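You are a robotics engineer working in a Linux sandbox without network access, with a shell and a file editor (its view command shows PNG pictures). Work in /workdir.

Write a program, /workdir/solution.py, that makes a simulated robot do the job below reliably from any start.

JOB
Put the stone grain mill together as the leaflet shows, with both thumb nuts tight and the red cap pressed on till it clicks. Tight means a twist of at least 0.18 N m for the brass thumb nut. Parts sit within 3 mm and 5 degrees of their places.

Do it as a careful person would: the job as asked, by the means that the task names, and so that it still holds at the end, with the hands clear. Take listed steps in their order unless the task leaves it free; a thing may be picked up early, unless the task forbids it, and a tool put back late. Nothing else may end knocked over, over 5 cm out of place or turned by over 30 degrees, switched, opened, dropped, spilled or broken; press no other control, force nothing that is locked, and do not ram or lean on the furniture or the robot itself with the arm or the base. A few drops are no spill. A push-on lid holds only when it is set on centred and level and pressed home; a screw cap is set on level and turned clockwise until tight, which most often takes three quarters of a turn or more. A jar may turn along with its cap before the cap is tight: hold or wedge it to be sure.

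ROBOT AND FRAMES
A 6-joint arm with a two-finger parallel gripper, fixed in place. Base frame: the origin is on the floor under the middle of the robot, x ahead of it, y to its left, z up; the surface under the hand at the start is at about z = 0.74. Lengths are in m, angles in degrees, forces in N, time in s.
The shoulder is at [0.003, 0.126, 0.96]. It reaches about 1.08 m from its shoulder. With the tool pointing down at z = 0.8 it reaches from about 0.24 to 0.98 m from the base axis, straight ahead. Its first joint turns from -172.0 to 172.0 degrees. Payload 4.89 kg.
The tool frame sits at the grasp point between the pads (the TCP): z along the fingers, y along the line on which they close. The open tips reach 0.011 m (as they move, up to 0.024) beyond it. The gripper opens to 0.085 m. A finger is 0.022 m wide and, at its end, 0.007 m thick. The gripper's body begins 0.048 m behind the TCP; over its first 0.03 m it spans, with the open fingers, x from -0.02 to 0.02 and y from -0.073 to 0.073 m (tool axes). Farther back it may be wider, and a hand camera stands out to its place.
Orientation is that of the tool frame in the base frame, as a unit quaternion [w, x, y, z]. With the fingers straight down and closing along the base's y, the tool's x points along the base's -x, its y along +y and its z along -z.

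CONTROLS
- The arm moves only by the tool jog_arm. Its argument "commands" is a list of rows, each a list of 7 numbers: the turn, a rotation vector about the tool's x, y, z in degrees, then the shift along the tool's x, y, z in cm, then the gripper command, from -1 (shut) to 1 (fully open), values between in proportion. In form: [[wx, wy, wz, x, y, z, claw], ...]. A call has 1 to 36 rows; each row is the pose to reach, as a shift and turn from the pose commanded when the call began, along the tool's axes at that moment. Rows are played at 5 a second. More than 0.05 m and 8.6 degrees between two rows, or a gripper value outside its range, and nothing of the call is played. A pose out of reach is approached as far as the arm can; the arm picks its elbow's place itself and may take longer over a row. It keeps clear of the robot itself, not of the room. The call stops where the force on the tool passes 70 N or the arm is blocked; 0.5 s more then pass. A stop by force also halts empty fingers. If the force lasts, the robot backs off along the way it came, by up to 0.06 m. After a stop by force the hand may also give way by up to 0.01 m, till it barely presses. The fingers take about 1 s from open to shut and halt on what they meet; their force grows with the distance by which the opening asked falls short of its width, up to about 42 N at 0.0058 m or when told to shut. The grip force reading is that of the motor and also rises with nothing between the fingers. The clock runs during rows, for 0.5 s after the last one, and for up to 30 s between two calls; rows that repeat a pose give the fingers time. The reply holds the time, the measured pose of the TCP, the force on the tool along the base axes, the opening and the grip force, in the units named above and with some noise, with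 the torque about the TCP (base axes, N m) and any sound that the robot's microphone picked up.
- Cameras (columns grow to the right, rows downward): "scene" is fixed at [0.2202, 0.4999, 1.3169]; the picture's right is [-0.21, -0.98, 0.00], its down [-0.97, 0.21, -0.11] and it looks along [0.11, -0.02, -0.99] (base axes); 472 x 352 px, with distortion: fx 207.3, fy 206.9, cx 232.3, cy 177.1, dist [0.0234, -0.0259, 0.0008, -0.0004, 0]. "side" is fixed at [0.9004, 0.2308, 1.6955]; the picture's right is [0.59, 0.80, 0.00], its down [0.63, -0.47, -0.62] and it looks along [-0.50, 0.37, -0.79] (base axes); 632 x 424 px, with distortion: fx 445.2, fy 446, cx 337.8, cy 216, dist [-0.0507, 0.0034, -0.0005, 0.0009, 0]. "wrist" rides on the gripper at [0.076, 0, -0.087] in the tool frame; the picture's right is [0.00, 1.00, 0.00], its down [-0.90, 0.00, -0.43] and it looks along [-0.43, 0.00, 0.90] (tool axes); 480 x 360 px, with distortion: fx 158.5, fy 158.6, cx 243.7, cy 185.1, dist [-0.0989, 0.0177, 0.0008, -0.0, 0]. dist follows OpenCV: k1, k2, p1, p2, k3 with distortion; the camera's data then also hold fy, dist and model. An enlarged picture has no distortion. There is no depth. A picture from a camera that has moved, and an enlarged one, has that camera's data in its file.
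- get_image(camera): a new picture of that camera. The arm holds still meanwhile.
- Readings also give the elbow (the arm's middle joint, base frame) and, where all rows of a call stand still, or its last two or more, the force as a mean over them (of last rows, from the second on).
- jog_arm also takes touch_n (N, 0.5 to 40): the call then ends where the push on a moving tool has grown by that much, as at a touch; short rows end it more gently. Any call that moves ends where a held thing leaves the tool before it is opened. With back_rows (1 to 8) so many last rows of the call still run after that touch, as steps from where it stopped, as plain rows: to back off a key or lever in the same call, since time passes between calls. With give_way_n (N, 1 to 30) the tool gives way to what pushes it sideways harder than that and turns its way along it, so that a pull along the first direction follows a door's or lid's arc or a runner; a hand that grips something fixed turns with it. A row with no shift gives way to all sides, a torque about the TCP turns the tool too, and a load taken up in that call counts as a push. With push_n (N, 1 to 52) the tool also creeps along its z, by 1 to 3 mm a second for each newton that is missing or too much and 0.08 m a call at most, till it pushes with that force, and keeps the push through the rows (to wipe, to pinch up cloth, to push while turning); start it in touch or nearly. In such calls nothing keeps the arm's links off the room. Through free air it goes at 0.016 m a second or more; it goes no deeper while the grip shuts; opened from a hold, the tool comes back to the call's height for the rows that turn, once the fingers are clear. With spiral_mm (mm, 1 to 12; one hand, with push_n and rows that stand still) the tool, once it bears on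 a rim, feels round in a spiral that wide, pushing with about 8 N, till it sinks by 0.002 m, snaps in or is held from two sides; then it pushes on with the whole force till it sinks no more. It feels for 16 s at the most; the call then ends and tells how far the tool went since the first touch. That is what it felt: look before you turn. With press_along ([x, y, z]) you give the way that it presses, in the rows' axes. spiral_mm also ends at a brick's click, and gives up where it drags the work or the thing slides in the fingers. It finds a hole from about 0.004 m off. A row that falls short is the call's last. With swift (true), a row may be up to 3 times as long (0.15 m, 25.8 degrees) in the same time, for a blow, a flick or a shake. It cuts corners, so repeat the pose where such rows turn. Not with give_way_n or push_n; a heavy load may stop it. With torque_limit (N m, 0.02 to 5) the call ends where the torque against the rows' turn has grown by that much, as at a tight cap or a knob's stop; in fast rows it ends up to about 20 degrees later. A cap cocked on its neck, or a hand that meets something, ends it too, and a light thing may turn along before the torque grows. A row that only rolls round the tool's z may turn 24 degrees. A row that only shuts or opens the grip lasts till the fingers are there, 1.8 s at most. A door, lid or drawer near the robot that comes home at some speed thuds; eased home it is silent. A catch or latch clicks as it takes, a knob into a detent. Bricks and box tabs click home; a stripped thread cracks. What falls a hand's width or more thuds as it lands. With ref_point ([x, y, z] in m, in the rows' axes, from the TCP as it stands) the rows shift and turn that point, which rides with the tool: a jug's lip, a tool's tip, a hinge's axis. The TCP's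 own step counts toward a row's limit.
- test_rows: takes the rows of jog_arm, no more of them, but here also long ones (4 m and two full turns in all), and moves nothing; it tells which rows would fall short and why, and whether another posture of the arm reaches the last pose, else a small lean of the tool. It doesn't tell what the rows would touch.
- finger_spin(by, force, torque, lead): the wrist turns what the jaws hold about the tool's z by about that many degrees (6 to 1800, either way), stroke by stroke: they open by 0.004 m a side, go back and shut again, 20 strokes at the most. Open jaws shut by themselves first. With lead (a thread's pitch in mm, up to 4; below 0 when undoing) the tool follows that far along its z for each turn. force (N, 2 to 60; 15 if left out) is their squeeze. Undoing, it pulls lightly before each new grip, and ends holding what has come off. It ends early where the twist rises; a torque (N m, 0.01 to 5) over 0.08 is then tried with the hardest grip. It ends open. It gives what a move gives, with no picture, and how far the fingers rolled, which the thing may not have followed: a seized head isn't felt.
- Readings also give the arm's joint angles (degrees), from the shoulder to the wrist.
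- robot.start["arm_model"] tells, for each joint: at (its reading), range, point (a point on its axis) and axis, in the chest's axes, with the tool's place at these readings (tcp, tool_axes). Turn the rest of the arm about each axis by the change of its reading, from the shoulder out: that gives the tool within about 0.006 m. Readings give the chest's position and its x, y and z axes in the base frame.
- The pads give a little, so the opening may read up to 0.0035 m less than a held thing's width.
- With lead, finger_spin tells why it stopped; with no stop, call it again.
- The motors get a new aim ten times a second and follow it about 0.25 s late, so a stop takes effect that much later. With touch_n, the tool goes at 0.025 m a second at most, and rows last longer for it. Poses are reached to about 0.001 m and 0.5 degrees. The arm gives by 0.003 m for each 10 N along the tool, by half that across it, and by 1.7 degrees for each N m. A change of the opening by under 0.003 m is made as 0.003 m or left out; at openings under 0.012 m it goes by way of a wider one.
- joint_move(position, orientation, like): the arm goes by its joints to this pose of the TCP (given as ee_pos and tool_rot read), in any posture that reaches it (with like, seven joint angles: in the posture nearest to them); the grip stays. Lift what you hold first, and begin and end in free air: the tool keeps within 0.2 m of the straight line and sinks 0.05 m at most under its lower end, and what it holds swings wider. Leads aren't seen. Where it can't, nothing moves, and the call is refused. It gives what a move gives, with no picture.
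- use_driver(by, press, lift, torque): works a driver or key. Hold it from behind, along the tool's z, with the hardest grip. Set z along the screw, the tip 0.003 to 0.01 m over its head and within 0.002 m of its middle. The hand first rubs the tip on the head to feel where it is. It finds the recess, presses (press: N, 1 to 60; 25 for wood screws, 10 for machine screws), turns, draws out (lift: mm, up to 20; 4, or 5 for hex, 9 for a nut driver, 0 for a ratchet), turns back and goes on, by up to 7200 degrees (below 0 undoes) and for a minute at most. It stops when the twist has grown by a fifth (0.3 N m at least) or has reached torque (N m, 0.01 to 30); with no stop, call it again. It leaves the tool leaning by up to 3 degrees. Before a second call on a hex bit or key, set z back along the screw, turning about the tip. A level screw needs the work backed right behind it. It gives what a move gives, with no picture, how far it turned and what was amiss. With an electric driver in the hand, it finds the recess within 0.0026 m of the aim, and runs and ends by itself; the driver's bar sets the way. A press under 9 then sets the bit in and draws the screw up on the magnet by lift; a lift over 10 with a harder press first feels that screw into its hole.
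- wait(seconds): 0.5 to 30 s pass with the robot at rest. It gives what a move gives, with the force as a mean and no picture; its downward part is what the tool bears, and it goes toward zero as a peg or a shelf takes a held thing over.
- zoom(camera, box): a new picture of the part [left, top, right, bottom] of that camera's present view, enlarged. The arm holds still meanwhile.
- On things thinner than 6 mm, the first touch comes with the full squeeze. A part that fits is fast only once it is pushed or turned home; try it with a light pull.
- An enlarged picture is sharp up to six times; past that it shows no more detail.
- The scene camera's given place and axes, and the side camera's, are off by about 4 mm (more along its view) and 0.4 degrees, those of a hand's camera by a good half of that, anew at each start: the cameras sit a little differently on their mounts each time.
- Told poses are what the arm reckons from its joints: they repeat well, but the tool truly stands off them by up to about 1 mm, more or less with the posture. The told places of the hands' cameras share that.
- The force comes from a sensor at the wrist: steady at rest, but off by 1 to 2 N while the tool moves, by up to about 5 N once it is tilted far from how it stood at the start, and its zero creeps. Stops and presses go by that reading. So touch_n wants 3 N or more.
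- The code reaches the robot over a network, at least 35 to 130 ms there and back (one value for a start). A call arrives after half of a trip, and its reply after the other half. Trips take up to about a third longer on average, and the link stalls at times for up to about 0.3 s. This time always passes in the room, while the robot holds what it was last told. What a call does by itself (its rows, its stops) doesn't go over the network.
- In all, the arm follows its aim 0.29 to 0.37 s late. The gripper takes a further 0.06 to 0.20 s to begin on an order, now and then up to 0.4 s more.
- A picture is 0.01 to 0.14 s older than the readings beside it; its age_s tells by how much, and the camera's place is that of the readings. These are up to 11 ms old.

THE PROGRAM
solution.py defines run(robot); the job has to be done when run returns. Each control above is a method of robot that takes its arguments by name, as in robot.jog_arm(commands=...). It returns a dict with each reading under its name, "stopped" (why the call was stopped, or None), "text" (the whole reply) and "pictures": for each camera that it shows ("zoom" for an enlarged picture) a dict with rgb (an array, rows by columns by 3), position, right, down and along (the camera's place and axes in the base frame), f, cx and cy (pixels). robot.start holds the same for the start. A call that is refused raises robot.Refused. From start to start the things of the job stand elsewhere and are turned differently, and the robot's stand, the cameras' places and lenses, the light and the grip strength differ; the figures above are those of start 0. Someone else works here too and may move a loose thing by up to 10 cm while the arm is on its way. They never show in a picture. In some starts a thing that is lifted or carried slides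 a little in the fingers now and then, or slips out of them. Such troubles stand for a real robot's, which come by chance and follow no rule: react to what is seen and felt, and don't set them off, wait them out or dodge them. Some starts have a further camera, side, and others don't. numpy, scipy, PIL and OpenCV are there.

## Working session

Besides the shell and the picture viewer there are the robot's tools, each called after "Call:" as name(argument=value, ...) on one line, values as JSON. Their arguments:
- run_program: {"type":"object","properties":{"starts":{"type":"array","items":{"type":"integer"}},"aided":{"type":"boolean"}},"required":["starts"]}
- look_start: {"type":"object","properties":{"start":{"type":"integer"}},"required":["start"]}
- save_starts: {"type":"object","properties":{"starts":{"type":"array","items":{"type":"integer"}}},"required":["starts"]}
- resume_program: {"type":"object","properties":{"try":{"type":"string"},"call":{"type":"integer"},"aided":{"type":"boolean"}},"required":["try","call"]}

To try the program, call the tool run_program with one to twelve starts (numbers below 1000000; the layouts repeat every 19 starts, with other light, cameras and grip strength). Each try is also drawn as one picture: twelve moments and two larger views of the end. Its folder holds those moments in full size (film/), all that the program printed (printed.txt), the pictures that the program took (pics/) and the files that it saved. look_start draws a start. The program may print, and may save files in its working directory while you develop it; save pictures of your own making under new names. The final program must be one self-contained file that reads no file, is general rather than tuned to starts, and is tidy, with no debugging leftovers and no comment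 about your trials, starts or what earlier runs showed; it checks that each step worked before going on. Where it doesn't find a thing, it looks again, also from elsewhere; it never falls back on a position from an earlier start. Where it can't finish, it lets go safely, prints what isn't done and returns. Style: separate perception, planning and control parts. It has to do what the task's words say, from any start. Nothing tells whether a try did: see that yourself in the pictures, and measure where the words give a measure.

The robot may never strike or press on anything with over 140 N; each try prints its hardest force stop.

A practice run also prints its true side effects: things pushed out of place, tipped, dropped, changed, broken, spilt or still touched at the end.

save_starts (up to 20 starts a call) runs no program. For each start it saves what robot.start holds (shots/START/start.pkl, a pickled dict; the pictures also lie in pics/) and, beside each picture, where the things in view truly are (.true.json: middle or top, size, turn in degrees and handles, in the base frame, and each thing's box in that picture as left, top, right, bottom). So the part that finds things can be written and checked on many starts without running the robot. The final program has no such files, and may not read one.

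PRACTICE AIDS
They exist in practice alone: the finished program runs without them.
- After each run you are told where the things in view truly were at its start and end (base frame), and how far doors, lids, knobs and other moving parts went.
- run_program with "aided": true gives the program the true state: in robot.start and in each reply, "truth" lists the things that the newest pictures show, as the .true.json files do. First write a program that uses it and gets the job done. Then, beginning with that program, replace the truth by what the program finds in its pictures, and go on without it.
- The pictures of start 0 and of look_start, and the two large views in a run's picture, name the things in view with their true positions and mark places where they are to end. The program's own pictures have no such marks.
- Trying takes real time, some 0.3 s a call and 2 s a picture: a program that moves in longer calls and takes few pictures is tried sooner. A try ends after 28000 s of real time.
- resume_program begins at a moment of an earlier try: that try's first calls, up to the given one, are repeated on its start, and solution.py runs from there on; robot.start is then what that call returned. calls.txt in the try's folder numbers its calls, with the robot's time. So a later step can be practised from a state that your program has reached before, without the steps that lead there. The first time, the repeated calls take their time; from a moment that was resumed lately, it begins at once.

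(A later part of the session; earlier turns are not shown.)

Call:
run_program(starts=[77,78,79,82,83,84,88,89,90,91,92,94], aided=true)

```text
start 77: the program ran to its end; ended at 1806 s after 754 calls; force stops 0; side effects: none; picture: runs/027_start77/film.png
truly, at the start (base frame, m): beech mill stand middle [0.472, 0.671, 0.851], turned -88.0 degrees; bronze bush middle [0.311, 0.726, 0.765], turned -136.0 degrees; flat-sided bed stone middle [0.075, 0.605, 0.762], turned 0.0 degrees; steel spindle middle [0.092, 0.72, 0.84], turned 0.0 degrees; white spacer ring middle [0.136, 0.503, 0.756], turned 111.0 degrees; round runner stone middle [0.19, 0.605, 0.768], turned 0.0 degrees; beech casing middle [0.62, 0.695, 0.781], turned 0.0 degrees; copper hopper middle [0.756, 0.677, 0.778], turned 71.0 degrees; dark bridge bar middle [0.69, 0.585, 0.758], turned 0.0 degrees; black crank middle [0.194, 0.72, 0.789], turned 0.0 degrees; flour catcher middle [0.288, 0.516, 0.77], turned 0.0 degrees; black sleeve middle [0.745, 0.488, 0.777], turned -156.0 degrees; black sleeve middle [0.597, 0.486, 0.777], turned 104.0 degrees; brass thumb nut middle [0.4, 0.465, 0.759], turned 158.0 degrees; brass thumb nut middle [0.777, 0.532, 0.759], turned -49.0 degrees; red spindle cap middle [0.292, 0.639, 0.759], turned -11.0 degrees
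truly, at the end (base frame, m): beech mill stand middle [0.472, 0.671, 0.851], turned -88.0 degrees; bronze bush middle [0.473, 0.671, 0.813], turned -143.0 degrees; flat-sided bed stone middle [0.472, 0.672, 0.824], turned -88.0 degrees; steel spindle middle [0.473, 0.671, 0.89], turned 1.0 degrees; white spacer ring middle [0.473, 0.671, 0.83], turned 115.0 degrees; round runner stone middle [0.473, 0.671, 0.851], turned 92.0 degrees; beech casing middle [0.473, 0.671, 0.843], turned 37.0 degrees; copper hopper middle [0.473, 0.67, 0.892], turned 79.0 degrees; dark bridge bar middle [0.473, 0.671, 0.93], turned -88.0 degrees; black crank middle [0.474, 0.625, 0.969], turned -89.0 degrees; flour catcher middle [0.439, 0.67, 0.778], turned -88.0 degrees; black sleeve middle [0.474, 0.602, 0.899], turned -159.0 degrees; black sleeve middle [0.47, 0.738, 0.899], turned 101.0 degrees; brass thumb nut middle [0.47, 0.739, 0.943], turned 124.0 degrees; brass thumb nut middle [0.474, 0.603, 0.943], turned -63.0 degrees; red spindle cap middle [0.473, 0.671, 0.973], turned -10.0 degrees
!!! SETBACK the flour catcher isn't where it was #64
END real 1573 s, cpu 108, sim 1806 s, calls 754

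start 78: the program ran to its end; ended at 1580 s after 662 calls; force stops 0; side effects: none; picture: runs/027_start78/film.png
truly, at the start (base frame, m): beech mill stand middle [0.33, 0.57, 0.851], turned 0.0 degrees; bronze bush middle [0.212, 0.545, 0.765], turned -46.0 degrees; flat-sided bed stone middle [0.007, 0.371, 0.762], turned 74.0 degrees; steel spindle middle [-0.008, 0.62, 0.84], turned 0.0 degrees; white spacer ring middle [0.078, 0.37, 0.756], turned -27.0 degrees; round runner stone middle [0.09, 0.505, 0.768], turned 0.0 degrees; beech casing middle [0.532, 0.622, 0.781], turned 107.0 degrees; copper hopper middle [0.711, 0.57, 0.778], turned 43.0 degrees; dark bridge bar middle [0.679, 0.451, 0.758], turned -170.0 degrees; black crank middle [0.12, 0.618, 0.787], turned -74.0 degrees; flour catcher middle [0.32, 0.413, 0.77], turned -58.0 degrees; black sleeve middle [0.21, 0.608, 0.777], turned 65.0 degrees; black sleeve middle [0.417, 0.346, 0.777], turned 15.0 degrees; brass thumb nut middle [0.538, 0.461, 0.759], turned -115.0 degrees; brass thumb nut middle [0.543, 0.36, 0.759], turned 133.0 degrees; red spindle cap middle [0.212, 0.371, 0.759], turned 131.0 degrees
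truly, at the end (base frame, m): beech mill stand middle [0.33, 0.57, 0.851], turned 0.0 degrees; bronze bush middle [0.33, 0.57, 0.813], turned -77.0 degrees; flat-sided bed stone middle [0.33, 0.569, 0.824], turned 0.0 degrees; steel spindle middle [0.331, 0.57, 0.89], turned -1.0 degrees; white spacer ring middle [0.33, 0.57, 0.83], turned 168.0 degrees; round runner stone middle [0.331, 0.57, 0.851], turned -1.0 degrees; beech casing middle [0.331, 0.571, 0.843], turned 113.0 degrees; copper hopper middle [0.331, 0.572, 0.892], turned 51.0 degrees; dark bridge bar middle [0.331, 0.57, 0.93], turned -180.0 degrees; black crank middle [0.377, 0.57, 0.969], turned -1.0 degrees; flour catcher middle [0.33, 0.536, 0.778], turned 0.0 degrees; black sleeve middle [0.262, 0.569, 0.899], turned 47.0 degrees; black sleeve middle [0.399, 0.57, 0.899], turned 23.0 degrees; brass thumb nut middle [0.262, 0.57, 0.943], turned -144.0 degrees; brass thumb nut middle [0.398, 0.57, 0.943], turned 110.0 degrees; red spindle cap middle [0.331, 0.57, 0.973], turned 127.0 degrees
!!! SETBACK the flour catcher doesn't go in #63
END real 1365 s, cpu 110, sim 1580 s, calls 662

start 79: the program ran to its end; ended at 1587 s after 643 calls; force stops 0; side effects: none; picture: runs/027_start79/film.png
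truly, at the start (base frame, m): beech mill stand middle [0.311, 0.711, 0.851], turned -10.0 degrees; bronze bush middle [0.445, 0.63, 0.765], turned -144.0 degrees; flat-sided bed stone middle [-0.025, 0.655, 0.762], turned 0.0 degrees; steel spindle middle [-0.008, 0.77, 0.84], turned 0.0 degrees; white spacer ring middle [-0.029, 0.551, 0.756], turned -55.0 degrees; round runner stone middle [0.09, 0.655, 0.768], turned 0.0 degrees; beech casing middle [0.495, 0.768, 0.781], turned -9.0 degrees; copper hopper middle [0.665, 0.745, 0.778], turned 0.0 degrees; dark bridge bar middle [0.59, 0.635, 0.758], turned 0.0 degrees; black crank middle [0.094, 0.77, 0.789], turned 0.0 degrees; flour catcher middle [0.308, 0.522, 0.77], turned -21.0 degrees; black sleeve middle [0.399, 0.58, 0.777], turned -177.0 degrees; black sleeve middle [0.485, 0.675, 0.777], turned -89.0 degrees; brass thumb nut middle [0.611, 0.581, 0.759], turned 21.0 degrees; brass thumb nut middle [0.514, 0.589, 0.759], turned -146.0 degrees; red spindle cap middle [0.421, 0.498, 0.759], turned -34.0 degrees
truly, at the end (base frame, m): beech mill stand middle [0.311, 0.711, 0.851], turned -10.0 degrees; bronze bush middle [0.311, 0.71, 0.813], turned -150.0 degrees; flat-sided bed stone middle [0.311, 0.711, 0.824], turned -10.0 degrees; steel spindle middle [0.312, 0.711, 0.89], turned -12.0 degrees; white spacer ring middle [0.311, 0.711, 0.83], turned -14.0 degrees; round runner stone middle [0.311, 0.71, 0.851], turned 168.0 degrees; beech casing middle [0.312, 0.711, 0.843], turned -17.0 degrees; copper hopper middle [0.312, 0.711, 0.892], turned 2.0 degrees; dark bridge bar middle [0.312, 0.711, 0.93], turned -10.0 degrees; black crank middle [0.357, 0.701, 0.969], turned -12.0 degrees;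 flour catcher middle [0.306, 0.677, 0.778], turned -10.0 degrees; black sleeve middle [0.378, 0.699, 0.899], turned 175.0 degrees; black sleeve middle [0.245, 0.724, 0.899], turned -112.0 degrees; brass thumb nut middle [0.378, 0.699, 0.943], turned 2.0 degrees; brass thumb nut middle [0.244, 0.723, 0.943], turned -173.0 degrees; red spindle cap middle [0.312, 0.711, 0.973], turned -33.0 degrees
END real 1399 s, cpu 103, sim 1586 s, calls 643

start 82: the program ran to its end; ended at 1695 s after 717 calls; force stops 0; side effects: none; picture: runs/027_start82/film.png
truly, at the start (base frame, m): beech mill stand middle [0.553, 0.512, 0.851], turned 65.0 degrees; bronze bush middle [0.467, 0.285, 0.765], turned 15.0 degrees; flat-sided bed stone middle [0.175, 0.455, 0.762], turned 0.0 degrees; steel spindle middle [0.192, 0.57, 0.84], turned 0.0 degrees; white spacer ring middle [0.159, 0.334, 0.756], turned 46.0 degrees; round runner stone middle [0.29, 0.455, 0.768], turned 0.0 degrees; beech casing middle [0.72, 0.545, 0.781], turned 0.0 degrees; copper hopper middle [0.905, 0.539, 0.778], turned -22.0 degrees; dark bridge bar middle [0.911, 0.431, 0.758], turned -177.0 degrees; black crank middle [0.329, 0.573, 0.787], turned 95.0 degrees; flour catcher middle [0.581, 0.324, 0.77], turned 41.0 degrees; black sleeve middle [0.833, 0.334, 0.777], turned 51.0 degrees; black sleeve middle [0.882, 0.29, 0.777], turned -54.0 degrees; brass thumb nut middle [0.79, 0.318, 0.759], turned 79.0 degrees; brass thumb nut middle [0.802, 0.56, 0.759], turned -85.0 degrees; red spindle cap middle [0.386, 0.434, 0.759], turned 36.0 degrees
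truly, at the end (base frame, m): beech mill stand middle [0.553, 0.512, 0.851], turned 65.0 degrees; bronze bush middle [0.553, 0.511, 0.813], turned 18.0 degrees; flat-sided bed stone middle [0.553, 0.512, 0.824], turned -115.0 degrees; steel spindle middle [0.553, 0.512, 0.89], turned -25.0 degrees; white spacer ring middle [0.553, 0.511, 0.83], turned 20.0 degrees; round runner stone middle [0.553, 0.511, 0.851], turned -116.0 degrees; beech casing middle [0.553, 0.512, 0.843], turned -147.0 degrees; copper hopper middle [0.554, 0.513, 0.892], turned -20.0 degrees; dark bridge bar middle [0.552, 0.512, 0.93], turned -115.0 degrees; black crank middle [0.572, 0.554, 0.969], turned 65.0 degrees; flour catcher middle [0.584, 0.498, 0.778], turned 65.0 degrees; black sleeve middle [0.525, 0.45, 0.899], turned 50.0 degrees; black sleeve middle [0.581, 0.574, 0.899], turned -48.0 degrees; brass thumb nut middle [0.582, 0.573, 0.943], turned 55.0 degrees; brass thumb nut middle [0.525, 0.45, 0.943], turned -106.0 degrees; red spindle cap middle [0.553, 0.513, 0.973], turned 40.0 degrees
!!! SETBACK the flour catcher doesn't go in #82
!!! SETBACK the part has slipped out of the fingers #284
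END real 1451 s, cpu 119, sim 1695 s, calls 717

start 83: the program ran to its end; ended at 1581 s after 639 calls; force stops 0; side effects: none; picture: runs/027_start83/film.png
truly, at the start (base frame, m): beech mill stand middle [0.282, 0.584, 0.851], turned -172.0 degrees; bronze bush middle [0.266, 0.353, 0.765], turned 30.0 degrees; flat-sided bed stone middle [0.058, 0.327, 0.762], turned -163.0 degrees; steel spindle middle [-0.008, 0.57, 0.84], turned 0.0 degrees; white spacer ring middle [-0.025, 0.351, 0.756], turned 173.0 degrees; round runner stone middle [0.09, 0.455, 0.768], turned 0.0 degrees; beech casing middle [0.488, 0.55, 0.781], turned -179.0 degrees; copper hopper middle [0.614, 0.57, 0.778], turned -178.0 degrees; dark bridge bar middle [0.642, 0.368, 0.758], turned 80.0 degrees; black crank middle [0.094, 0.57, 0.789], turned 0.0 degrees; flour catcher middle [0.185, 0.345, 0.77], turned 0.0 degrees; black sleeve middle [0.573, 0.304, 0.777], turned 178.0 degrees; black sleeve middle [0.312, 0.401, 0.777], turned -127.0 degrees; brass thumb nut middle [0.361, 0.317, 0.759], turned -92.0 degrees; brass thumb nut middle [0.712, 0.427, 0.759], turned -35.0 degrees; red spindle cap middle [0.456, 0.464, 0.759], turned 82.0 degrees
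truly, at the end (base frame, m): beech mill stand middle [0.282, 0.584, 0.851], turned -172.0 degrees; bronze bush middle [0.283, 0.584, 0.813], turned 33.0 degrees; flat-sided bed stone middle [0.282, 0.583, 0.824], turned -172.0 degrees; steel spindle middle [0.283, 0.584, 0.89], turned 10.0 degrees; white spacer ring middle [0.283, 0.584, 0.83], turned 37.0 degrees; round runner stone middle [0.283, 0.583, 0.851], turned 10.0 degrees; beech casing middle [0.282, 0.584, 0.843], turned 178.0 degrees; copper hopper middle [0.281, 0.584, 0.892], turned -179.0 degrees; dark bridge bar middle [0.283, 0.584, 0.93], turned 8.0 degrees; black crank middle [0.237, 0.576, 0.969], turned -170.0 degrees; flour catcher middle [0.277, 0.618, 0.778], turned -172.0 degrees; black sleeve middle [0.216, 0.574, 0.899], turned 176.0 degrees; black sleeve middle [0.349, 0.594, 0.899], turned -133.0 degrees; brass thumb nut middle [0.215, 0.574, 0.943], turned -113.0 degrees; brass thumb nut middle [0.35, 0.594, 0.943], turned -64.0 degrees; red spindle cap middle [0.282, 0.584, 0.973], turned 85.0 degrees
END real 1360 s, cpu 107, sim 1581 s, calls 639

start 84: the program ran to its end; ended at 1665 s after 680 calls; force stops 0; side effects: none; picture: runs/027_start84/film.png
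truly, at the start (base frame, m): beech mill stand middle [0.361, 0.621, 0.851], turned 86.0 degrees; bronze bush middle [0.393, 0.42, 0.765], turned 4.0 degrees; flat-sided bed stone middle [-0.025, 0.555, 0.762], turned 0.0 degrees; steel spindle middle [-0.008, 0.67, 0.84], turned 0.0 degrees; white spacer ring middle [0.003, 0.45, 0.756], turned -13.0 degrees; round runner stone middle [0.09, 0.555, 0.768], turned 0.0 degrees; beech casing middle [0.52, 0.645, 0.781], turned 0.0 degrees; copper hopper middle [0.692, 0.662, 0.778], turned 142.0 degrees; dark bridge bar middle [0.59, 0.535, 0.758], turned 0.0 degrees; black crank middle [0.187, 0.634, 0.764], turned 102.0 degrees; flour catcher middle [0.276, 0.397, 0.77], turned -72.0 degrees; black sleeve middle [0.614, 0.386, 0.777], turned -161.0 degrees; black sleeve middle [0.706, 0.507, 0.777], turned -134.0 degrees; brass thumb nut middle [0.289, 0.494, 0.759], turned -156.0 degrees; brass thumb nut middle [0.487, 0.452, 0.759], turned -60.0 degrees; red spindle cap middle [0.43, 0.475, 0.759], turned -67.0 degrees
truly, at the end (base frame, m): beech mill stand middle [0.361, 0.621, 0.851], turned 86.0 degrees; bronze bush middle [0.361, 0.621, 0.813], turned 3.0 degrees; flat-sided bed stone middle [0.361, 0.621, 0.824], turned 86.0 degrees; steel spindle middle [0.361, 0.621, 0.89], turned -6.0 degrees; white spacer ring middle [0.362, 0.621, 0.83], turned 10.0 degrees; round runner stone middle [0.361, 0.621, 0.851], turned -95.0 degrees; beech casing middle [0.362, 0.621, 0.843], turned 3.0 degrees; copper hopper middle [0.363, 0.622, 0.892], turned 141.0 degrees; dark bridge bar middle [0.361, 0.621, 0.93], turned 86.0 degrees; black crank middle [0.366, 0.666, 0.97], turned 84.0 degrees; flour catcher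 middle [0.395, 0.618, 0.778], turned 86.0 degrees; black sleeve middle [0.366, 0.689, 0.899], turned -161.0 degrees; black sleeve middle [0.357, 0.553, 0.899], turned -140.0 degrees; brass thumb nut middle [0.366, 0.689, 0.943], turned -173.0 degrees; brass thumb nut middle [0.356, 0.553, 0.943], turned -92.0 degrees; red spindle cap middle [0.361, 0.621, 0.973], turned -64.0 degrees
END real 1319 s, cpu 110, sim 1665 s, calls 680

start 88: the program ran to its end; ended at 1719 s after 787 calls; force stops 0; side effects: none; picture: runs/027_start88/film.png
truly, at the start (base frame, m): beech mill stand middle [0.267, 0.788, 0.851], turned -4.0 degrees; bronze bush middle [0.378, 0.648, 0.765], turned 164.0 degrees; flat-sided bed stone middle [-0.025, 0.655, 0.762], turned 0.0 degrees; steel spindle middle [-0.008, 0.77, 0.84], turned 0.0 degrees; white spacer ring middle [-0.009, 0.536, 0.756], turned -106.0 degrees; round runner stone middle [0.09, 0.655, 0.768], turned 0.0 degrees; beech casing middle [0.532, 0.726, 0.781], turned 111.0 degrees; copper hopper middle [0.692, 0.715, 0.778], turned 148.0 degrees; dark bridge bar middle [0.509, 0.56, 0.758], turned -65.0 degrees; black crank middle [0.169, 0.62, 0.764], turned -94.0 degrees; flour catcher middle [0.266, 0.559, 0.77], turned -176.0 degrees; black sleeve middle [0.38, 0.496, 0.777], turned 137.0 degrees; black sleeve middle [0.349, 0.596, 0.777], turned 77.0 degrees; brass thumb nut middle [0.636, 0.524, 0.759], turned 49.0 degrees; brass thumb nut middle [0.686, 0.557, 0.759], turned -1.0 degrees; red spindle cap middle [0.317, 0.653, 0.759], turned 145.0 degrees
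truly, at the end (base frame, m): beech mill stand middle [0.268, 0.789, 0.851], turned -4.0 degrees; bronze bush middle [0.267, 0.789, 0.813], turned 156.0 degrees; flat-sided bed stone middle [0.268, 0.789, 0.824], turned -3.0 degrees; steel spindle middle [0.268, 0.789, 0.89], turned -3.0 degrees; white spacer ring middle [0.267, 0.789, 0.83], turned -159.0 degrees; round runner stone middle [0.267, 0.789, 0.851], turned 177.0 degrees; beech casing middle [0.269, 0.79, 0.843], turned 111.0 degrees; copper hopper middle [0.269, 0.79, 0.892], turned 146.0 degrees; dark bridge bar middle [0.267, 0.789, 0.93], turned 176.0 degrees; black crank middle [0.314, 0.787, 0.969], turned -3.0 degrees; flour catcher middle [0.265, 0.754, 0.778], turned -4.0 degrees; black sleeve middle [0.2, 0.794, 0.899], turned 134.0 degrees; black sleeve middle [0.336, 0.784, 0.899], turned 75.0 degrees; brass thumb nut middle [0.336, 0.784, 0.943], turned 28.0 degrees; brass thumb nut middle [0.2, 0.793, 0.943], turned -33.0 degrees; red spindle cap middle [0.268, 0.789, 0.973], turned 148.0 degrees
!!! SETBACK the flour catcher doesn't go in #57
!!! SETBACK the flour catcher doesn't go in #75
!!! SETBACK there is no room to take the crank #684
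END real 1444 s, cpu 106, sim 1719 s, calls 787

start 89: the program ran to its end; ended at 1662 s after 699 calls; force stops 0; side effects: none; picture: runs/027_start89/film.png
truly, at the start (base frame, m): beech mill stand middle [0.332, 0.534, 0.851], turned -178.0 degrees; bronze bush middle [0.266, 0.425, 0.765], turned -85.0 degrees; flat-sided bed stone middle [-0.021, 0.366, 0.762], turned -155.0 degrees; steel spindle middle [-0.008, 0.62, 0.84], turned 0.0 degrees; white spacer ring middle [0.049, 0.366, 0.756], turned -89.0 degrees; round runner stone middle [0.09, 0.505, 0.768], turned 0.0 degrees; beech casing middle [0.671, 0.587, 0.781], turned 93.0 degrees; copper hopper middle [0.678, 0.378, 0.778], turned 81.0 degrees; dark bridge bar middle [0.59, 0.485, 0.758], turned 0.0 degrees; black crank middle [0.144, 0.666, 0.758], turned -9.0 degrees; flour catcher middle [0.158, 0.341, 0.77], turned -101.0 degrees; black sleeve middle [0.525, 0.572, 0.777], turned -106.0 degrees; black sleeve middle [0.277, 0.353, 0.777], turned -64.0 degrees; brass thumb nut middle [0.357, 0.411, 0.759], turned 81.0 degrees; brass thumb nut middle [0.566, 0.396, 0.759], turned -179.0 degrees; red spindle cap middle [0.501, 0.405, 0.759], turned -176.0 degrees
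truly, at the end (base frame, m): beech mill stand middle [0.332, 0.534, 0.851], turned -178.0 degrees; bronze bush middle [0.332, 0.534, 0.813], turned -75.0 degrees; flat-sided bed stone middle [0.333, 0.533, 0.824], turned -178.0 degrees; steel spindle middle [0.333, 0.534, 0.89], turned 1.0 degrees; white spacer ring middle [0.333, 0.534, 0.83], turned 116.0 degrees; round runner stone middle [0.332, 0.533, 0.851], turned 1.0 degrees; beech casing middle [0.332, 0.533, 0.843], turned 90.0 degrees; copper hopper middle [0.333, 0.533, 0.892], turned 84.0 degrees; dark bridge bar middle [0.333, 0.534, 0.93], turned 2.0 degrees; black crank middle [0.287, 0.533, 0.97], turned -179.0 degrees; flour catcher middle [0.331, 0.569, 0.778], turned -178.0 degrees; black sleeve middle [0.264, 0.532, 0.899], turned -102.0 degrees; black sleeve middle [0.399, 0.536, 0.899], turned -63.0 degrees; brass thumb nut middle [0.4, 0.537, 0.943], turned 48.0 degrees; brass thumb nut middle [0.264, 0.531, 0.943], turned 163.0 degrees; red spindle cap middle [0.333, 0.534, 0.973], turned -178.0 degrees
END real 1374 s, cpu 113, sim 1662 s, calls 699

start 90: the program ran to its end; ended at 1567 s after 667 calls; force stops 0; side effects: none; picture: runs/027_start90/film.png
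truly, at the start (base frame, m): beech mill stand middle [0.272, 0.708, 0.851], turned 13.0 degrees; bronze bush middle [0.337, 0.474, 0.765], turned -60.0 degrees; flat-sided bed stone middle [-0.025, 0.605, 0.762], turned 0.0 degrees; steel spindle middle [-0.008, 0.72, 0.84], turned 0.0 degrees; white spacer ring middle [0.055, 0.483, 0.756], turned -23.0 degrees; round runner stone middle [0.09, 0.605, 0.768], turned 0.0 degrees; beech casing middle [0.52, 0.695, 0.781], turned 0.0 degrees; copper hopper middle [0.714, 0.72, 0.778], turned 14.0 degrees; dark bridge bar middle [0.626, 0.597, 0.758], turned -14.0 degrees; black crank middle [0.094, 0.72, 0.789], turned 0.0 degrees; flour catcher middle [0.267, 0.544, 0.77], turned -93.0 degrees; black sleeve middle [0.184, 0.46, 0.777], turned -151.0 degrees; black sleeve middle [0.443, 0.564, 0.777], turned -103.0 degrees; brass thumb nut middle [0.602, 0.67, 0.759], turned 28.0 degrees; brass thumb nut middle [0.697, 0.507, 0.759], turned 10.0 degrees; red spindle cap middle [0.431, 0.46, 0.759], turned 110.0 degrees
truly, at the end (base frame, m): beech mill stand middle [0.272, 0.708, 0.851], turned 13.0 degrees; bronze bush middle [0.272, 0.707, 0.813], turned -70.0 degrees; flat-sided bed stone middle [0.273, 0.708, 0.824], turned 13.0 degrees; steel spindle middle [0.272, 0.707, 0.89], turned 14.0 degrees; white spacer ring middle [0.272, 0.707, 0.83], turned -169.0 degrees; round runner stone middle [0.272, 0.707, 0.851], turned -166.0 degrees; beech casing middle [0.273, 0.708, 0.843], turned 7.0 degrees; copper hopper middle [0.274, 0.708, 0.892], turned 35.0 degrees; dark bridge bar middle [0.272, 0.707, 0.93], turned 13.0 degrees; black crank middle [0.317, 0.718, 0.969], turned 14.0 degrees; flour catcher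 middle [0.28, 0.674, 0.778], turned 13.0 degrees; black sleeve middle [0.339, 0.723, 0.899], turned -153.0 degrees; black sleeve middle [0.207, 0.693, 0.899], turned -101.0 degrees; brass thumb nut middle [0.206, 0.692, 0.943], turned -4.0 degrees; brass thumb nut middle [0.339, 0.723, 0.943], turned -15.0 degrees; red spindle cap middle [0.272, 0.707, 0.973], turned 107.0 degrees
!!! SETBACK the runner stone isn't where it was #243
END real 1314 s, cpu 108, sim 1567 s, calls 667

start 91: the program ran to its end; ended at 1669 s after 748 calls; force stops 0; side effects: none; picture: runs/027_start91/film.png
truly, at the start (base frame, m): beech mill stand middle [0.38, 0.62, 0.851], turned 0.0 degrees; bronze bush middle [0.254, 0.68, 0.765], turned -3.0 degrees; flat-sided bed stone middle [0.025, 0.555, 0.762], turned 0.0 degrees; steel spindle middle [0.042, 0.67, 0.84], turned 0.0 degrees; white spacer ring middle [-0.017, 0.457, 0.756], turned -170.0 degrees; round runner stone middle [0.14, 0.555, 0.768], turned 0.0 degrees; beech casing middle [0.57, 0.645, 0.781], turned 0.0 degrees; copper hopper middle [0.737, 0.63, 0.778], turned 26.0 degrees; dark bridge bar middle [0.532, 0.5, 0.758], turned -178.0 degrees; black crank middle [0.159, 0.676, 0.787], turned -93.0 degrees; flour catcher middle [0.23, 0.397, 0.77], turned -24.0 degrees; black sleeve middle [0.384, 0.517, 0.777], turned 54.0 degrees; black sleeve middle [0.406, 0.419, 0.777], turned 93.0 degrees; brass thumb nut middle [0.534, 0.387, 0.759], turned 135.0 degrees; brass thumb nut middle [0.723, 0.413, 0.759], turned -95.0 degrees; red spindle cap middle [0.35, 0.396, 0.759], turned -143.0 degrees
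truly, at the end (base frame, m): beech mill stand middle [0.38, 0.627, 0.851], turned 0.0 degrees; flat-sided bed stone middle [0.379, 0.626, 0.824], turned 1.0 degrees; steel spindle middle [0.38, 0.627, 0.89], turned 1.0 degrees; white spacer ring middle [0.379, 0.626, 0.83], turned 16.0 degrees; round runner stone middle [0.38, 0.626, 0.851], turned 0.0 degrees; beech casing middle [0.38, 0.627, 0.843], turned 4.0 degrees; copper hopper middle [0.38, 0.628, 0.892], turned 28.0 degrees; dark bridge bar middle [0.38, 0.627, 0.93], turned -180.0 degrees; black crank middle [0.426, 0.628, 0.969], turned 1.0 degrees; flour catcher middle [0.379, 0.593, 0.778], turned 0.0 degrees; black sleeve middle [0.311, 0.627, 0.899], turned 59.0 degrees; black sleeve middle [0.448, 0.626, 0.899], turned 88.0 degrees; brass thumb nut middle [0.312, 0.627, 0.943], turned 105.0 degrees; brass thumb nut middle [0.448, 0.627, 0.943], turned -112.0 degrees; red spindle cap middle [0.38, 0.627, 0.973], turned -146.0 degrees; grain mill board middle [0.38, 0.55, 0.746], turned 0.0 degrees
!!! SETBACK the flour catcher doesn't go in #84
!!! SETBACK the flour catcher doesn't go in #101
END real 1411 s, cpu 112, sim 1668 s, calls 748

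start 92: the program ran to its end; ended at 1611 s after 664 calls; force stops 0; side effects: none; picture: runs/027_start92/film.png
truly, at the start (base frame, m): beech mill stand middle [0.38, 0.62, 0.851], turned 0.0 degrees; bronze bush middle [0.235, 0.539, 0.765], turned 76.0 degrees; flat-sided bed stone middle [0.025, 0.555, 0.762], turned 0.0 degrees; steel spindle middle [0.042, 0.67, 0.84], turned 0.0 degrees; white spacer ring middle [0.13, 0.44, 0.756], turned 0.0 degrees; round runner stone middle [0.14, 0.555, 0.768], turned 0.0 degrees; beech casing middle [0.57, 0.645, 0.781], turned 0.0 degrees; copper hopper middle [0.715, 0.645, 0.778], turned 0.0 degrees; dark bridge bar middle [0.626, 0.56, 0.758], turned -175.0 degrees; black crank middle [0.144, 0.67, 0.789], turned 0.0 degrees; flour catcher middle [0.364, 0.446, 0.77], turned -112.0 degrees; black sleeve middle [0.516, 0.477, 0.777], turned -28.0 degrees; black sleeve middle [0.26, 0.498, 0.777], turned 100.0 degrees; brass thumb nut middle [0.674, 0.472, 0.759], turned 95.0 degrees; brass thumb nut middle [0.468, 0.513, 0.759], turned 131.0 degrees; red spindle cap middle [0.642, 0.404, 0.759], turned 25.0 degrees
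truly, at the end (base frame, m): beech mill stand middle [0.38, 0.62, 0.851], turned 0.0 degrees; bronze bush middle [0.38, 0.62, 0.813], turned 58.0 degrees; flat-sided bed stone middle [0.38, 0.619, 0.824], turned 1.0 degrees; steel spindle middle [0.38, 0.62, 0.89], turned -1.0 degrees; white spacer ring middle [0.38, 0.619, 0.83], turned -56.0 degrees; round runner stone middle [0.38, 0.62, 0.851], turned -1.0 degrees; beech casing middle [0.379, 0.619, 0.843], turned -3.0 degrees; copper hopper middle [0.379, 0.618, 0.892], turned -164.0 degrees; dark bridge bar middle [0.38, 0.62, 0.93], turned -180.0 degrees; black crank middle [0.427, 0.619, 0.969], turned -1.0 degrees; flour catcher middle [0.38, 0.585, 0.778], turned 0.0 degrees; black sleeve middle [0.312, 0.62, 0.899], turned -26.0 degrees; black sleeve middle [0.448, 0.62, 0.899], turned 94.0 degrees; brass thumb nut middle [0.448, 0.62, 0.943], turned 75.0 degrees; brass thumb nut middle [0.312, 0.62, 0.943], turned 93.0 degrees; red spindle cap middle [0.381, 0.62, 0.973], turned 22.0 degrees
!!! SETBACK the flour catcher doesn't go in #58
!!! SETBACK things aren't where they were #330
END real 1362 s, cpu 112, sim 1611 s, calls 664

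start 94: the program ran to its end; ended at 1651 s after 700 calls; force stops 0; side effects: none; picture: runs/027_start94/film.png
truly, at the start (base frame, m): beech mill stand middle [0.403, 0.68, 0.851], turned 23.0 degrees; bronze bush middle [0.164, 0.525, 0.765], turned 140.0 degrees; flat-sided bed stone middle [0.025, 0.655, 0.762], turned 0.0 degrees; steel spindle middle [0.042, 0.77, 0.84], turned 0.0 degrees; white spacer ring middle [0.067, 0.558, 0.756], turned -167.0 degrees; round runner stone middle [0.14, 0.655, 0.768], turned 0.0 degrees; beech casing middle [0.57, 0.745, 0.781], turned 0.0 degrees; copper hopper middle [0.718, 0.76, 0.778], turned 18.0 degrees; dark bridge bar middle [0.64, 0.635, 0.758], turned 0.0 degrees; black crank middle [0.258, 0.731, 0.764], turned 132.0 degrees; flour catcher middle [0.301, 0.535, 0.77], turned 90.0 degrees; black sleeve middle [0.626, 0.671, 0.777], turned -82.0 degrees; black sleeve middle [0.637, 0.572, 0.777], turned -166.0 degrees; brass thumb nut middle [0.763, 0.588, 0.759], turned -104.0 degrees; brass thumb nut middle [0.754, 0.635, 0.759], turned 114.0 degrees; red spindle cap middle [0.432, 0.494, 0.759], turned 107.0 degrees
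truly, at the end (base frame, m): beech mill stand middle [0.403, 0.68, 0.851], turned 22.0 degrees; bronze bush middle [0.403, 0.68, 0.813], turned 129.0 degrees; flat-sided bed stone middle [0.403, 0.68, 0.824], turned 23.0 degrees; steel spindle middle [0.403, 0.68, 0.89], turned 22.0 degrees; white spacer ring middle [0.402, 0.679, 0.83], turned 170.0 degrees; round runner stone middle [0.403, 0.68, 0.851], turned -158.0 degrees; beech casing middle [0.404, 0.679, 0.843], turned -4.0 degrees; copper hopper middle [0.404, 0.68, 0.892], turned 29.0 degrees; dark bridge bar middle [0.403, 0.68, 0.93], turned 23.0 degrees; black crank middle [0.446, 0.697, 0.969], turned 22.0 degrees; flour catcher middle [0.416, 0.647, 0.778], turned 22.0 degrees; black sleeve middle [0.34, 0.654, 0.899], turned -78.0 degrees; black sleeve middle [0.466, 0.706, 0.899], turned -173.0 degrees; brass thumb nut middle [0.466, 0.706, 0.943], turned -130.0 degrees; brass thumb nut middle [0.34, 0.654, 0.943], turned 99.0 degrees; red spindle cap middle [0.403, 0.681, 0.973], turned 104.0 degrees
END real 1337 s, cpu 105, sim 1651 s, calls 700
```

```bash
cd /workdir; ls; ls runs | tail -20; wc -l src/*; cat dev/build.sh
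```

```text
all_truth.txt
dev
m1.png
m2.png
m3.png
pics
runs
shots
solution.py
src
start0
026_start57
026_start61
026_start62
026_start66
026_start67
026_start68
026_start70
026_start75
027_start77
027_start78
027_start79
027_start82
027_start83
027_start84
027_start88
027_start89
027_start90
027_start91
027_start92
027_start94
    10 src/0_head.py
   202 src/a_geometry.py
   210 src/b_shapes.py
   221 src/c_vision.py
   158 src/d_search.py
   319 src/e_scene.py
   110 src/f_kinematics.py
   489 src/g_planner.py
   109 src/h_arm.py
   262 src/i_worker.py
   219 src/j_job.py
  2309 total
#!/bin/bash
# usage: build.sh [extra dev files...]
cd /workdir; cat src/*.py "$@" > solution.py; python3 -c "import ast;ast.parse(open('solution.py').read())"; wc -l solution.py
```

```bash
cd /workdir; cat src/j_job.py
```

```text
# ======================================================================================
# Control: the job
# ======================================================================================

class Assembler(Worker):
    """Fits the parts to the mill."""

    NUT_PITCH, NUT_TORQUE = 1.25, 0.28

    def __init__(self, robot):
        super().__init__(robot)
        # The part that is on the mill for each step, and the steps whose part has been pushed, screwed or pressed fast.
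        self.placed, self.fast, self.stand_goal = {}, set(), None

    def shift_stand(self):
        """Slide the stand a little if the work on it can't be done where it is."""
        stand, planner = self.scene.stand, self.planner
        for _ in range(4):
            if planner.stand_suits(stand.pose):
                return
            if self.stand_goal is None:
                self.stand_goal = planner.stand_goal()
            seat = self.stand_goal is not None and planner.stand_seat(self.stand_goal)
            if not seat:
                return
            self.grasp(stand, seat)
            self.arm.glide(self.stand_goal @ inv(stand.local), 4 * MM, touch_n=20)
            self.let_go().lose()
            self.find_missing()

    def spares(self, step):
        """The loose parts that could serve for a step."""
        return [thing for thing in self.scene.loose if thing.model is step.model and not thing.missing]

    def fetch(self, step):
        """Pick up a part for the step, first moving what is in its way, or the part itself, to a waiting place."""
        planner = self.planner
        for _ in range(8):
            seat = planner.seat(step)
            options = [(planner.transfer(thing, seat), thing) for thing in self.spares(step)]
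            if not options:
                raise Setback(f"the {step.model.name} isn't found")
            transfer, thing = min(options, key=lambda option: option[0].cost if option[0] else np.inf)
            if transfer and not transfer.blockers:
                self.arm.set_opening(OPEN)
                self.line_up(step, transfer.give)
                return self.pick(thing, planner.seat(step))
            move = planner.detour(transfer.blockers[0]) if transfer else planner.detour(thing, seat)
            if move is None:
                thing.tumbled, radius = True, thing.model.body.radius + 20 * MM
                self.scene.confirm(thing, self.look_around(thing.middle, (-90, 0, 90), 0.27, radius))
                break
            self.pick(*move)
            self.set_down(move[1])
        raise Setback(f"no way is found to bring the {step.model.name} to its place")

    def confirm_stand(self, close):
        if not self.scene.confirm_stand(self.look(self.scene.stand.middle, 0.13), close):
            raise Setback("the mill isn't where it was")

    def line_up(self, step, tool):
        """Look at the step's place on the mill from close by, with the hand turned as it will be there."""
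        guide, focus = self.scene.fitted(step.guide), carry(self.scene.stand.pose, step.focus)
        above = shift(*self.planner.seat(step).way[-1]) @ tool
        close = self.look_closely(above, guide, focus, step.radius, (focus, step.radius))
        self.confirm_stand(close)
        if guide.model is not STAND:
            self.scene.refine_guide(guide, close)

    def enter_drawer(self, step, seat):
        """Bring the flour catcher into its opening, as far as the fingers can go along."""
        arm, drawer, tool = self.arm, self.held, self.tool_for(seat)
        entry = [pose @ inv(drawer.local) for pose in drawer_entry(self.scene.stand.pose @ step.place)]
        self.travel(shift(*seat.way[-1]) @ tool)
        if arm.glide(entry[0], touch_n=5):
            arm.trim(entry[0], carry(drawer.local, DRAWER_CORNER))
            arm.follow([row for pair in zip(entry, entry[1:]) for row in straight(*pair, 2 * MM, 2) + [pair[1]] * 2])
            arm.glide(tool, 3 * MM, touch_n=3)
        if norm((tool - arm.pose)[:3, 3]) > 20 * MM:
            raise Setback("the flour catcher doesn't go in")

    def place(self, step):
        """Bring the held part to the mill and leave it there. One that slips out over its place may yet be in it."""
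        part, seat = self.held, self.planner.seat(step)
        self.arm.clicked = False
        try:
            self.approach(seat)
            if step.model is DRAWER:
                self.enter_drawer(step, seat)
            else:
                self.lower(seat)
            if step.model is CAP and self.press(15):
                self.fast.add(step)
        except Dropped:
            if norm((part.pose - seat.poses[0])[:2, 3]) > (45 * MM if step.model is DRAWER else 10 * MM):
                raise
        self.placed[step] = self.let_go(self.scene.stand)
        left = {DRAWER: step.way_left(part.local), NUT: step.drop * MM}.get(step.model, 0)
        part.local = shift(*left * step.way_out) @ step.place @ turn("z", heading(part.local))
        self.rise((step.entry + 10) * MM)

    def inspect(self, step):
        """Look at the step's part on the mill, and give its pose. One that sits amiss counts as loose again."""
        scene, part = self.scene, self.placed[step]
        radius = part.model.body.radius + 15 * MM
        views = self.look_closely(self.arm.pose, part, part.middle, 2 * radius, (part.middle, radius))
        for last_look in (False, True):
            views += self.look_around(part.middle, (-90, 0, 90), 0.27, radius) if last_look else []
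            self.confirm_stand(views)
            find = scene.find_fitted(part, views, step.way_out)
            local = inv(scene.stand.pose) @ find.pose
            if find.edges > 0.42 and step.takes(local):
                part.local = shift(*(step.way_left(local) - step.way_left(part.local)) * step.way_out) @ part.local
                return find.pose
        if step not in self.fast:
            self.placed.pop(step).lose()
        raise Setback(f"the {part.model.name} isn't seen in its place")

    def push_drawer(self, step, _):
        """Push the flour catcher home with the shut fingertips."""
        arm, drawer, home = self.arm, self.scene.drawer, self.planner.pushing(step)
        if home is None:
            raise Setback("the knob of the flour catcher can't be reached")
        way, out = self.scene.stand.pose[:3, 1], step.way_left(drawer.local) + 6 * MM
        arm.set_opening(0)
        self.travel(shift(*40 * MM * UP - out * way) @ home)
        if arm.slide(-40 * MM * UP, touch_n=4):
            arm.slide(out * way, 2 * MM, touch_n=3)
            drawer.local = step.place @ shift(y=(arm.pose - home)[:3, 3] @ way)
            self.fast.add(step)
            arm.slide(-6 * MM * way)
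        self.rise()

    def spin_nut(self, step, pose):
        """Spin a nut that sits on its post down, for a while or till it is tight."""
        arm, hold = self.arm, HOLDS[NUT][0]
        tool = self.planner.over(pose, hold, self.placed[step])
        if tool is None:
            raise Setback("the thumb nut can't be reached from above")
        arm.set_opening(hold.wide)
        self.travel(shift(z=20 * MM) @ tool)
        arm.trim(shift(z=20 * MM) @ tool, 0 * UP)
        if not arm.glide(tool, touch_n=3):
            raise Setback("the fingers met something on their way to the thumb nut")
        stop = arm.spin(by=1800, force=25, lead=self.NUT_PITCH, torque=self.NUT_TORQUE)
        if "torque asked" in (stop or ""):
            self.fast.add(step)
        self.rise()

    def press(self, force):
        """Press straight down with a force, unless there has been a click already; whether there has been one."""
        if not self.arm.clicked:
            self.arm.slide(-(4 + 0.4 * force) * MM * UP, MM, touch_n=force)
            self.arm.slide(0.3 * MM * (self.arm.force[2] - 2) * UP)
        return self.arm.clicked

    def press_cap(self, step, pose):
        """Press the cap on with the shut fingertips."""
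        tool = self.planner.over(pose, Hold(0, 0, 15, 0, 0), self.placed[step])
        if tool is None:
            raise Setback("the red cap can't be reached from above")
        self.arm.set_opening(0)
        self.travel(shift(z=20 * MM) @ tool)
        self.arm.glide(tool, 2 * MM, touch_n=3)
        if not (self.press(20) or self.press(36)):
            raise Setback("the red cap doesn't click")
        self.fast.add(step)
        self.rise()

    def do(self, step):
        """Carry out one step of the leaflet, or what is left of it after a setback."""
        if self.held and (self.held.model is not step.model or self.held.tumbled or self.setbacks_in_hand > 1):
            self.put_away()
        self.find_missing()
        for part in self.spares(step):
            if step.takes(inv(self.scene.stand.pose) @ part.pose):
                part.put(part.pose, self.scene.stand)
                self.placed[step] = part
        if self.held:
            self.line_up(step, self.tool_for(self.planner.seat(step)))
        elif step not in self.placed:
            if not self.placed:
                self.shift_stand()
            self.fetch(step)
        if self.held:
            self.place(step)
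        finish = {DRAWER: self.push_drawer, NUT: self.spin_nut, CAP: self.press_cap}.get(step.model)
        for _ in range(8):
            pose = self.inspect(step)
            if not finish or step in self.fast and step.way_left(self.placed[step].local) < 2 * MM:
                return
            finish(step, pose)
        raise Setback(f"the {step.model.name} doesn't go home")

    def withdraw(self):
        """Put down whatever is still held, and draw the hand back."""
        if self.held:
            self.put_away()
        self.rise(0.3)

    def assemble(self):
        steps = list(STEPS)
        try:
            self.persist(self.survey)
            while steps:
                self.persist(self.do, steps[0])
                steps.pop(0)
        except Setback as setback:
            print(f"Not done: {', '.join(step.model.name for step in steps)}; {setback}.")
        try:
            self.persist(self.withdraw)
        except Setback as setback:
            print(f"Not done: drawing the hand back; {setback}.")


def run(robot):
    Assembler(robot).assemble()
```

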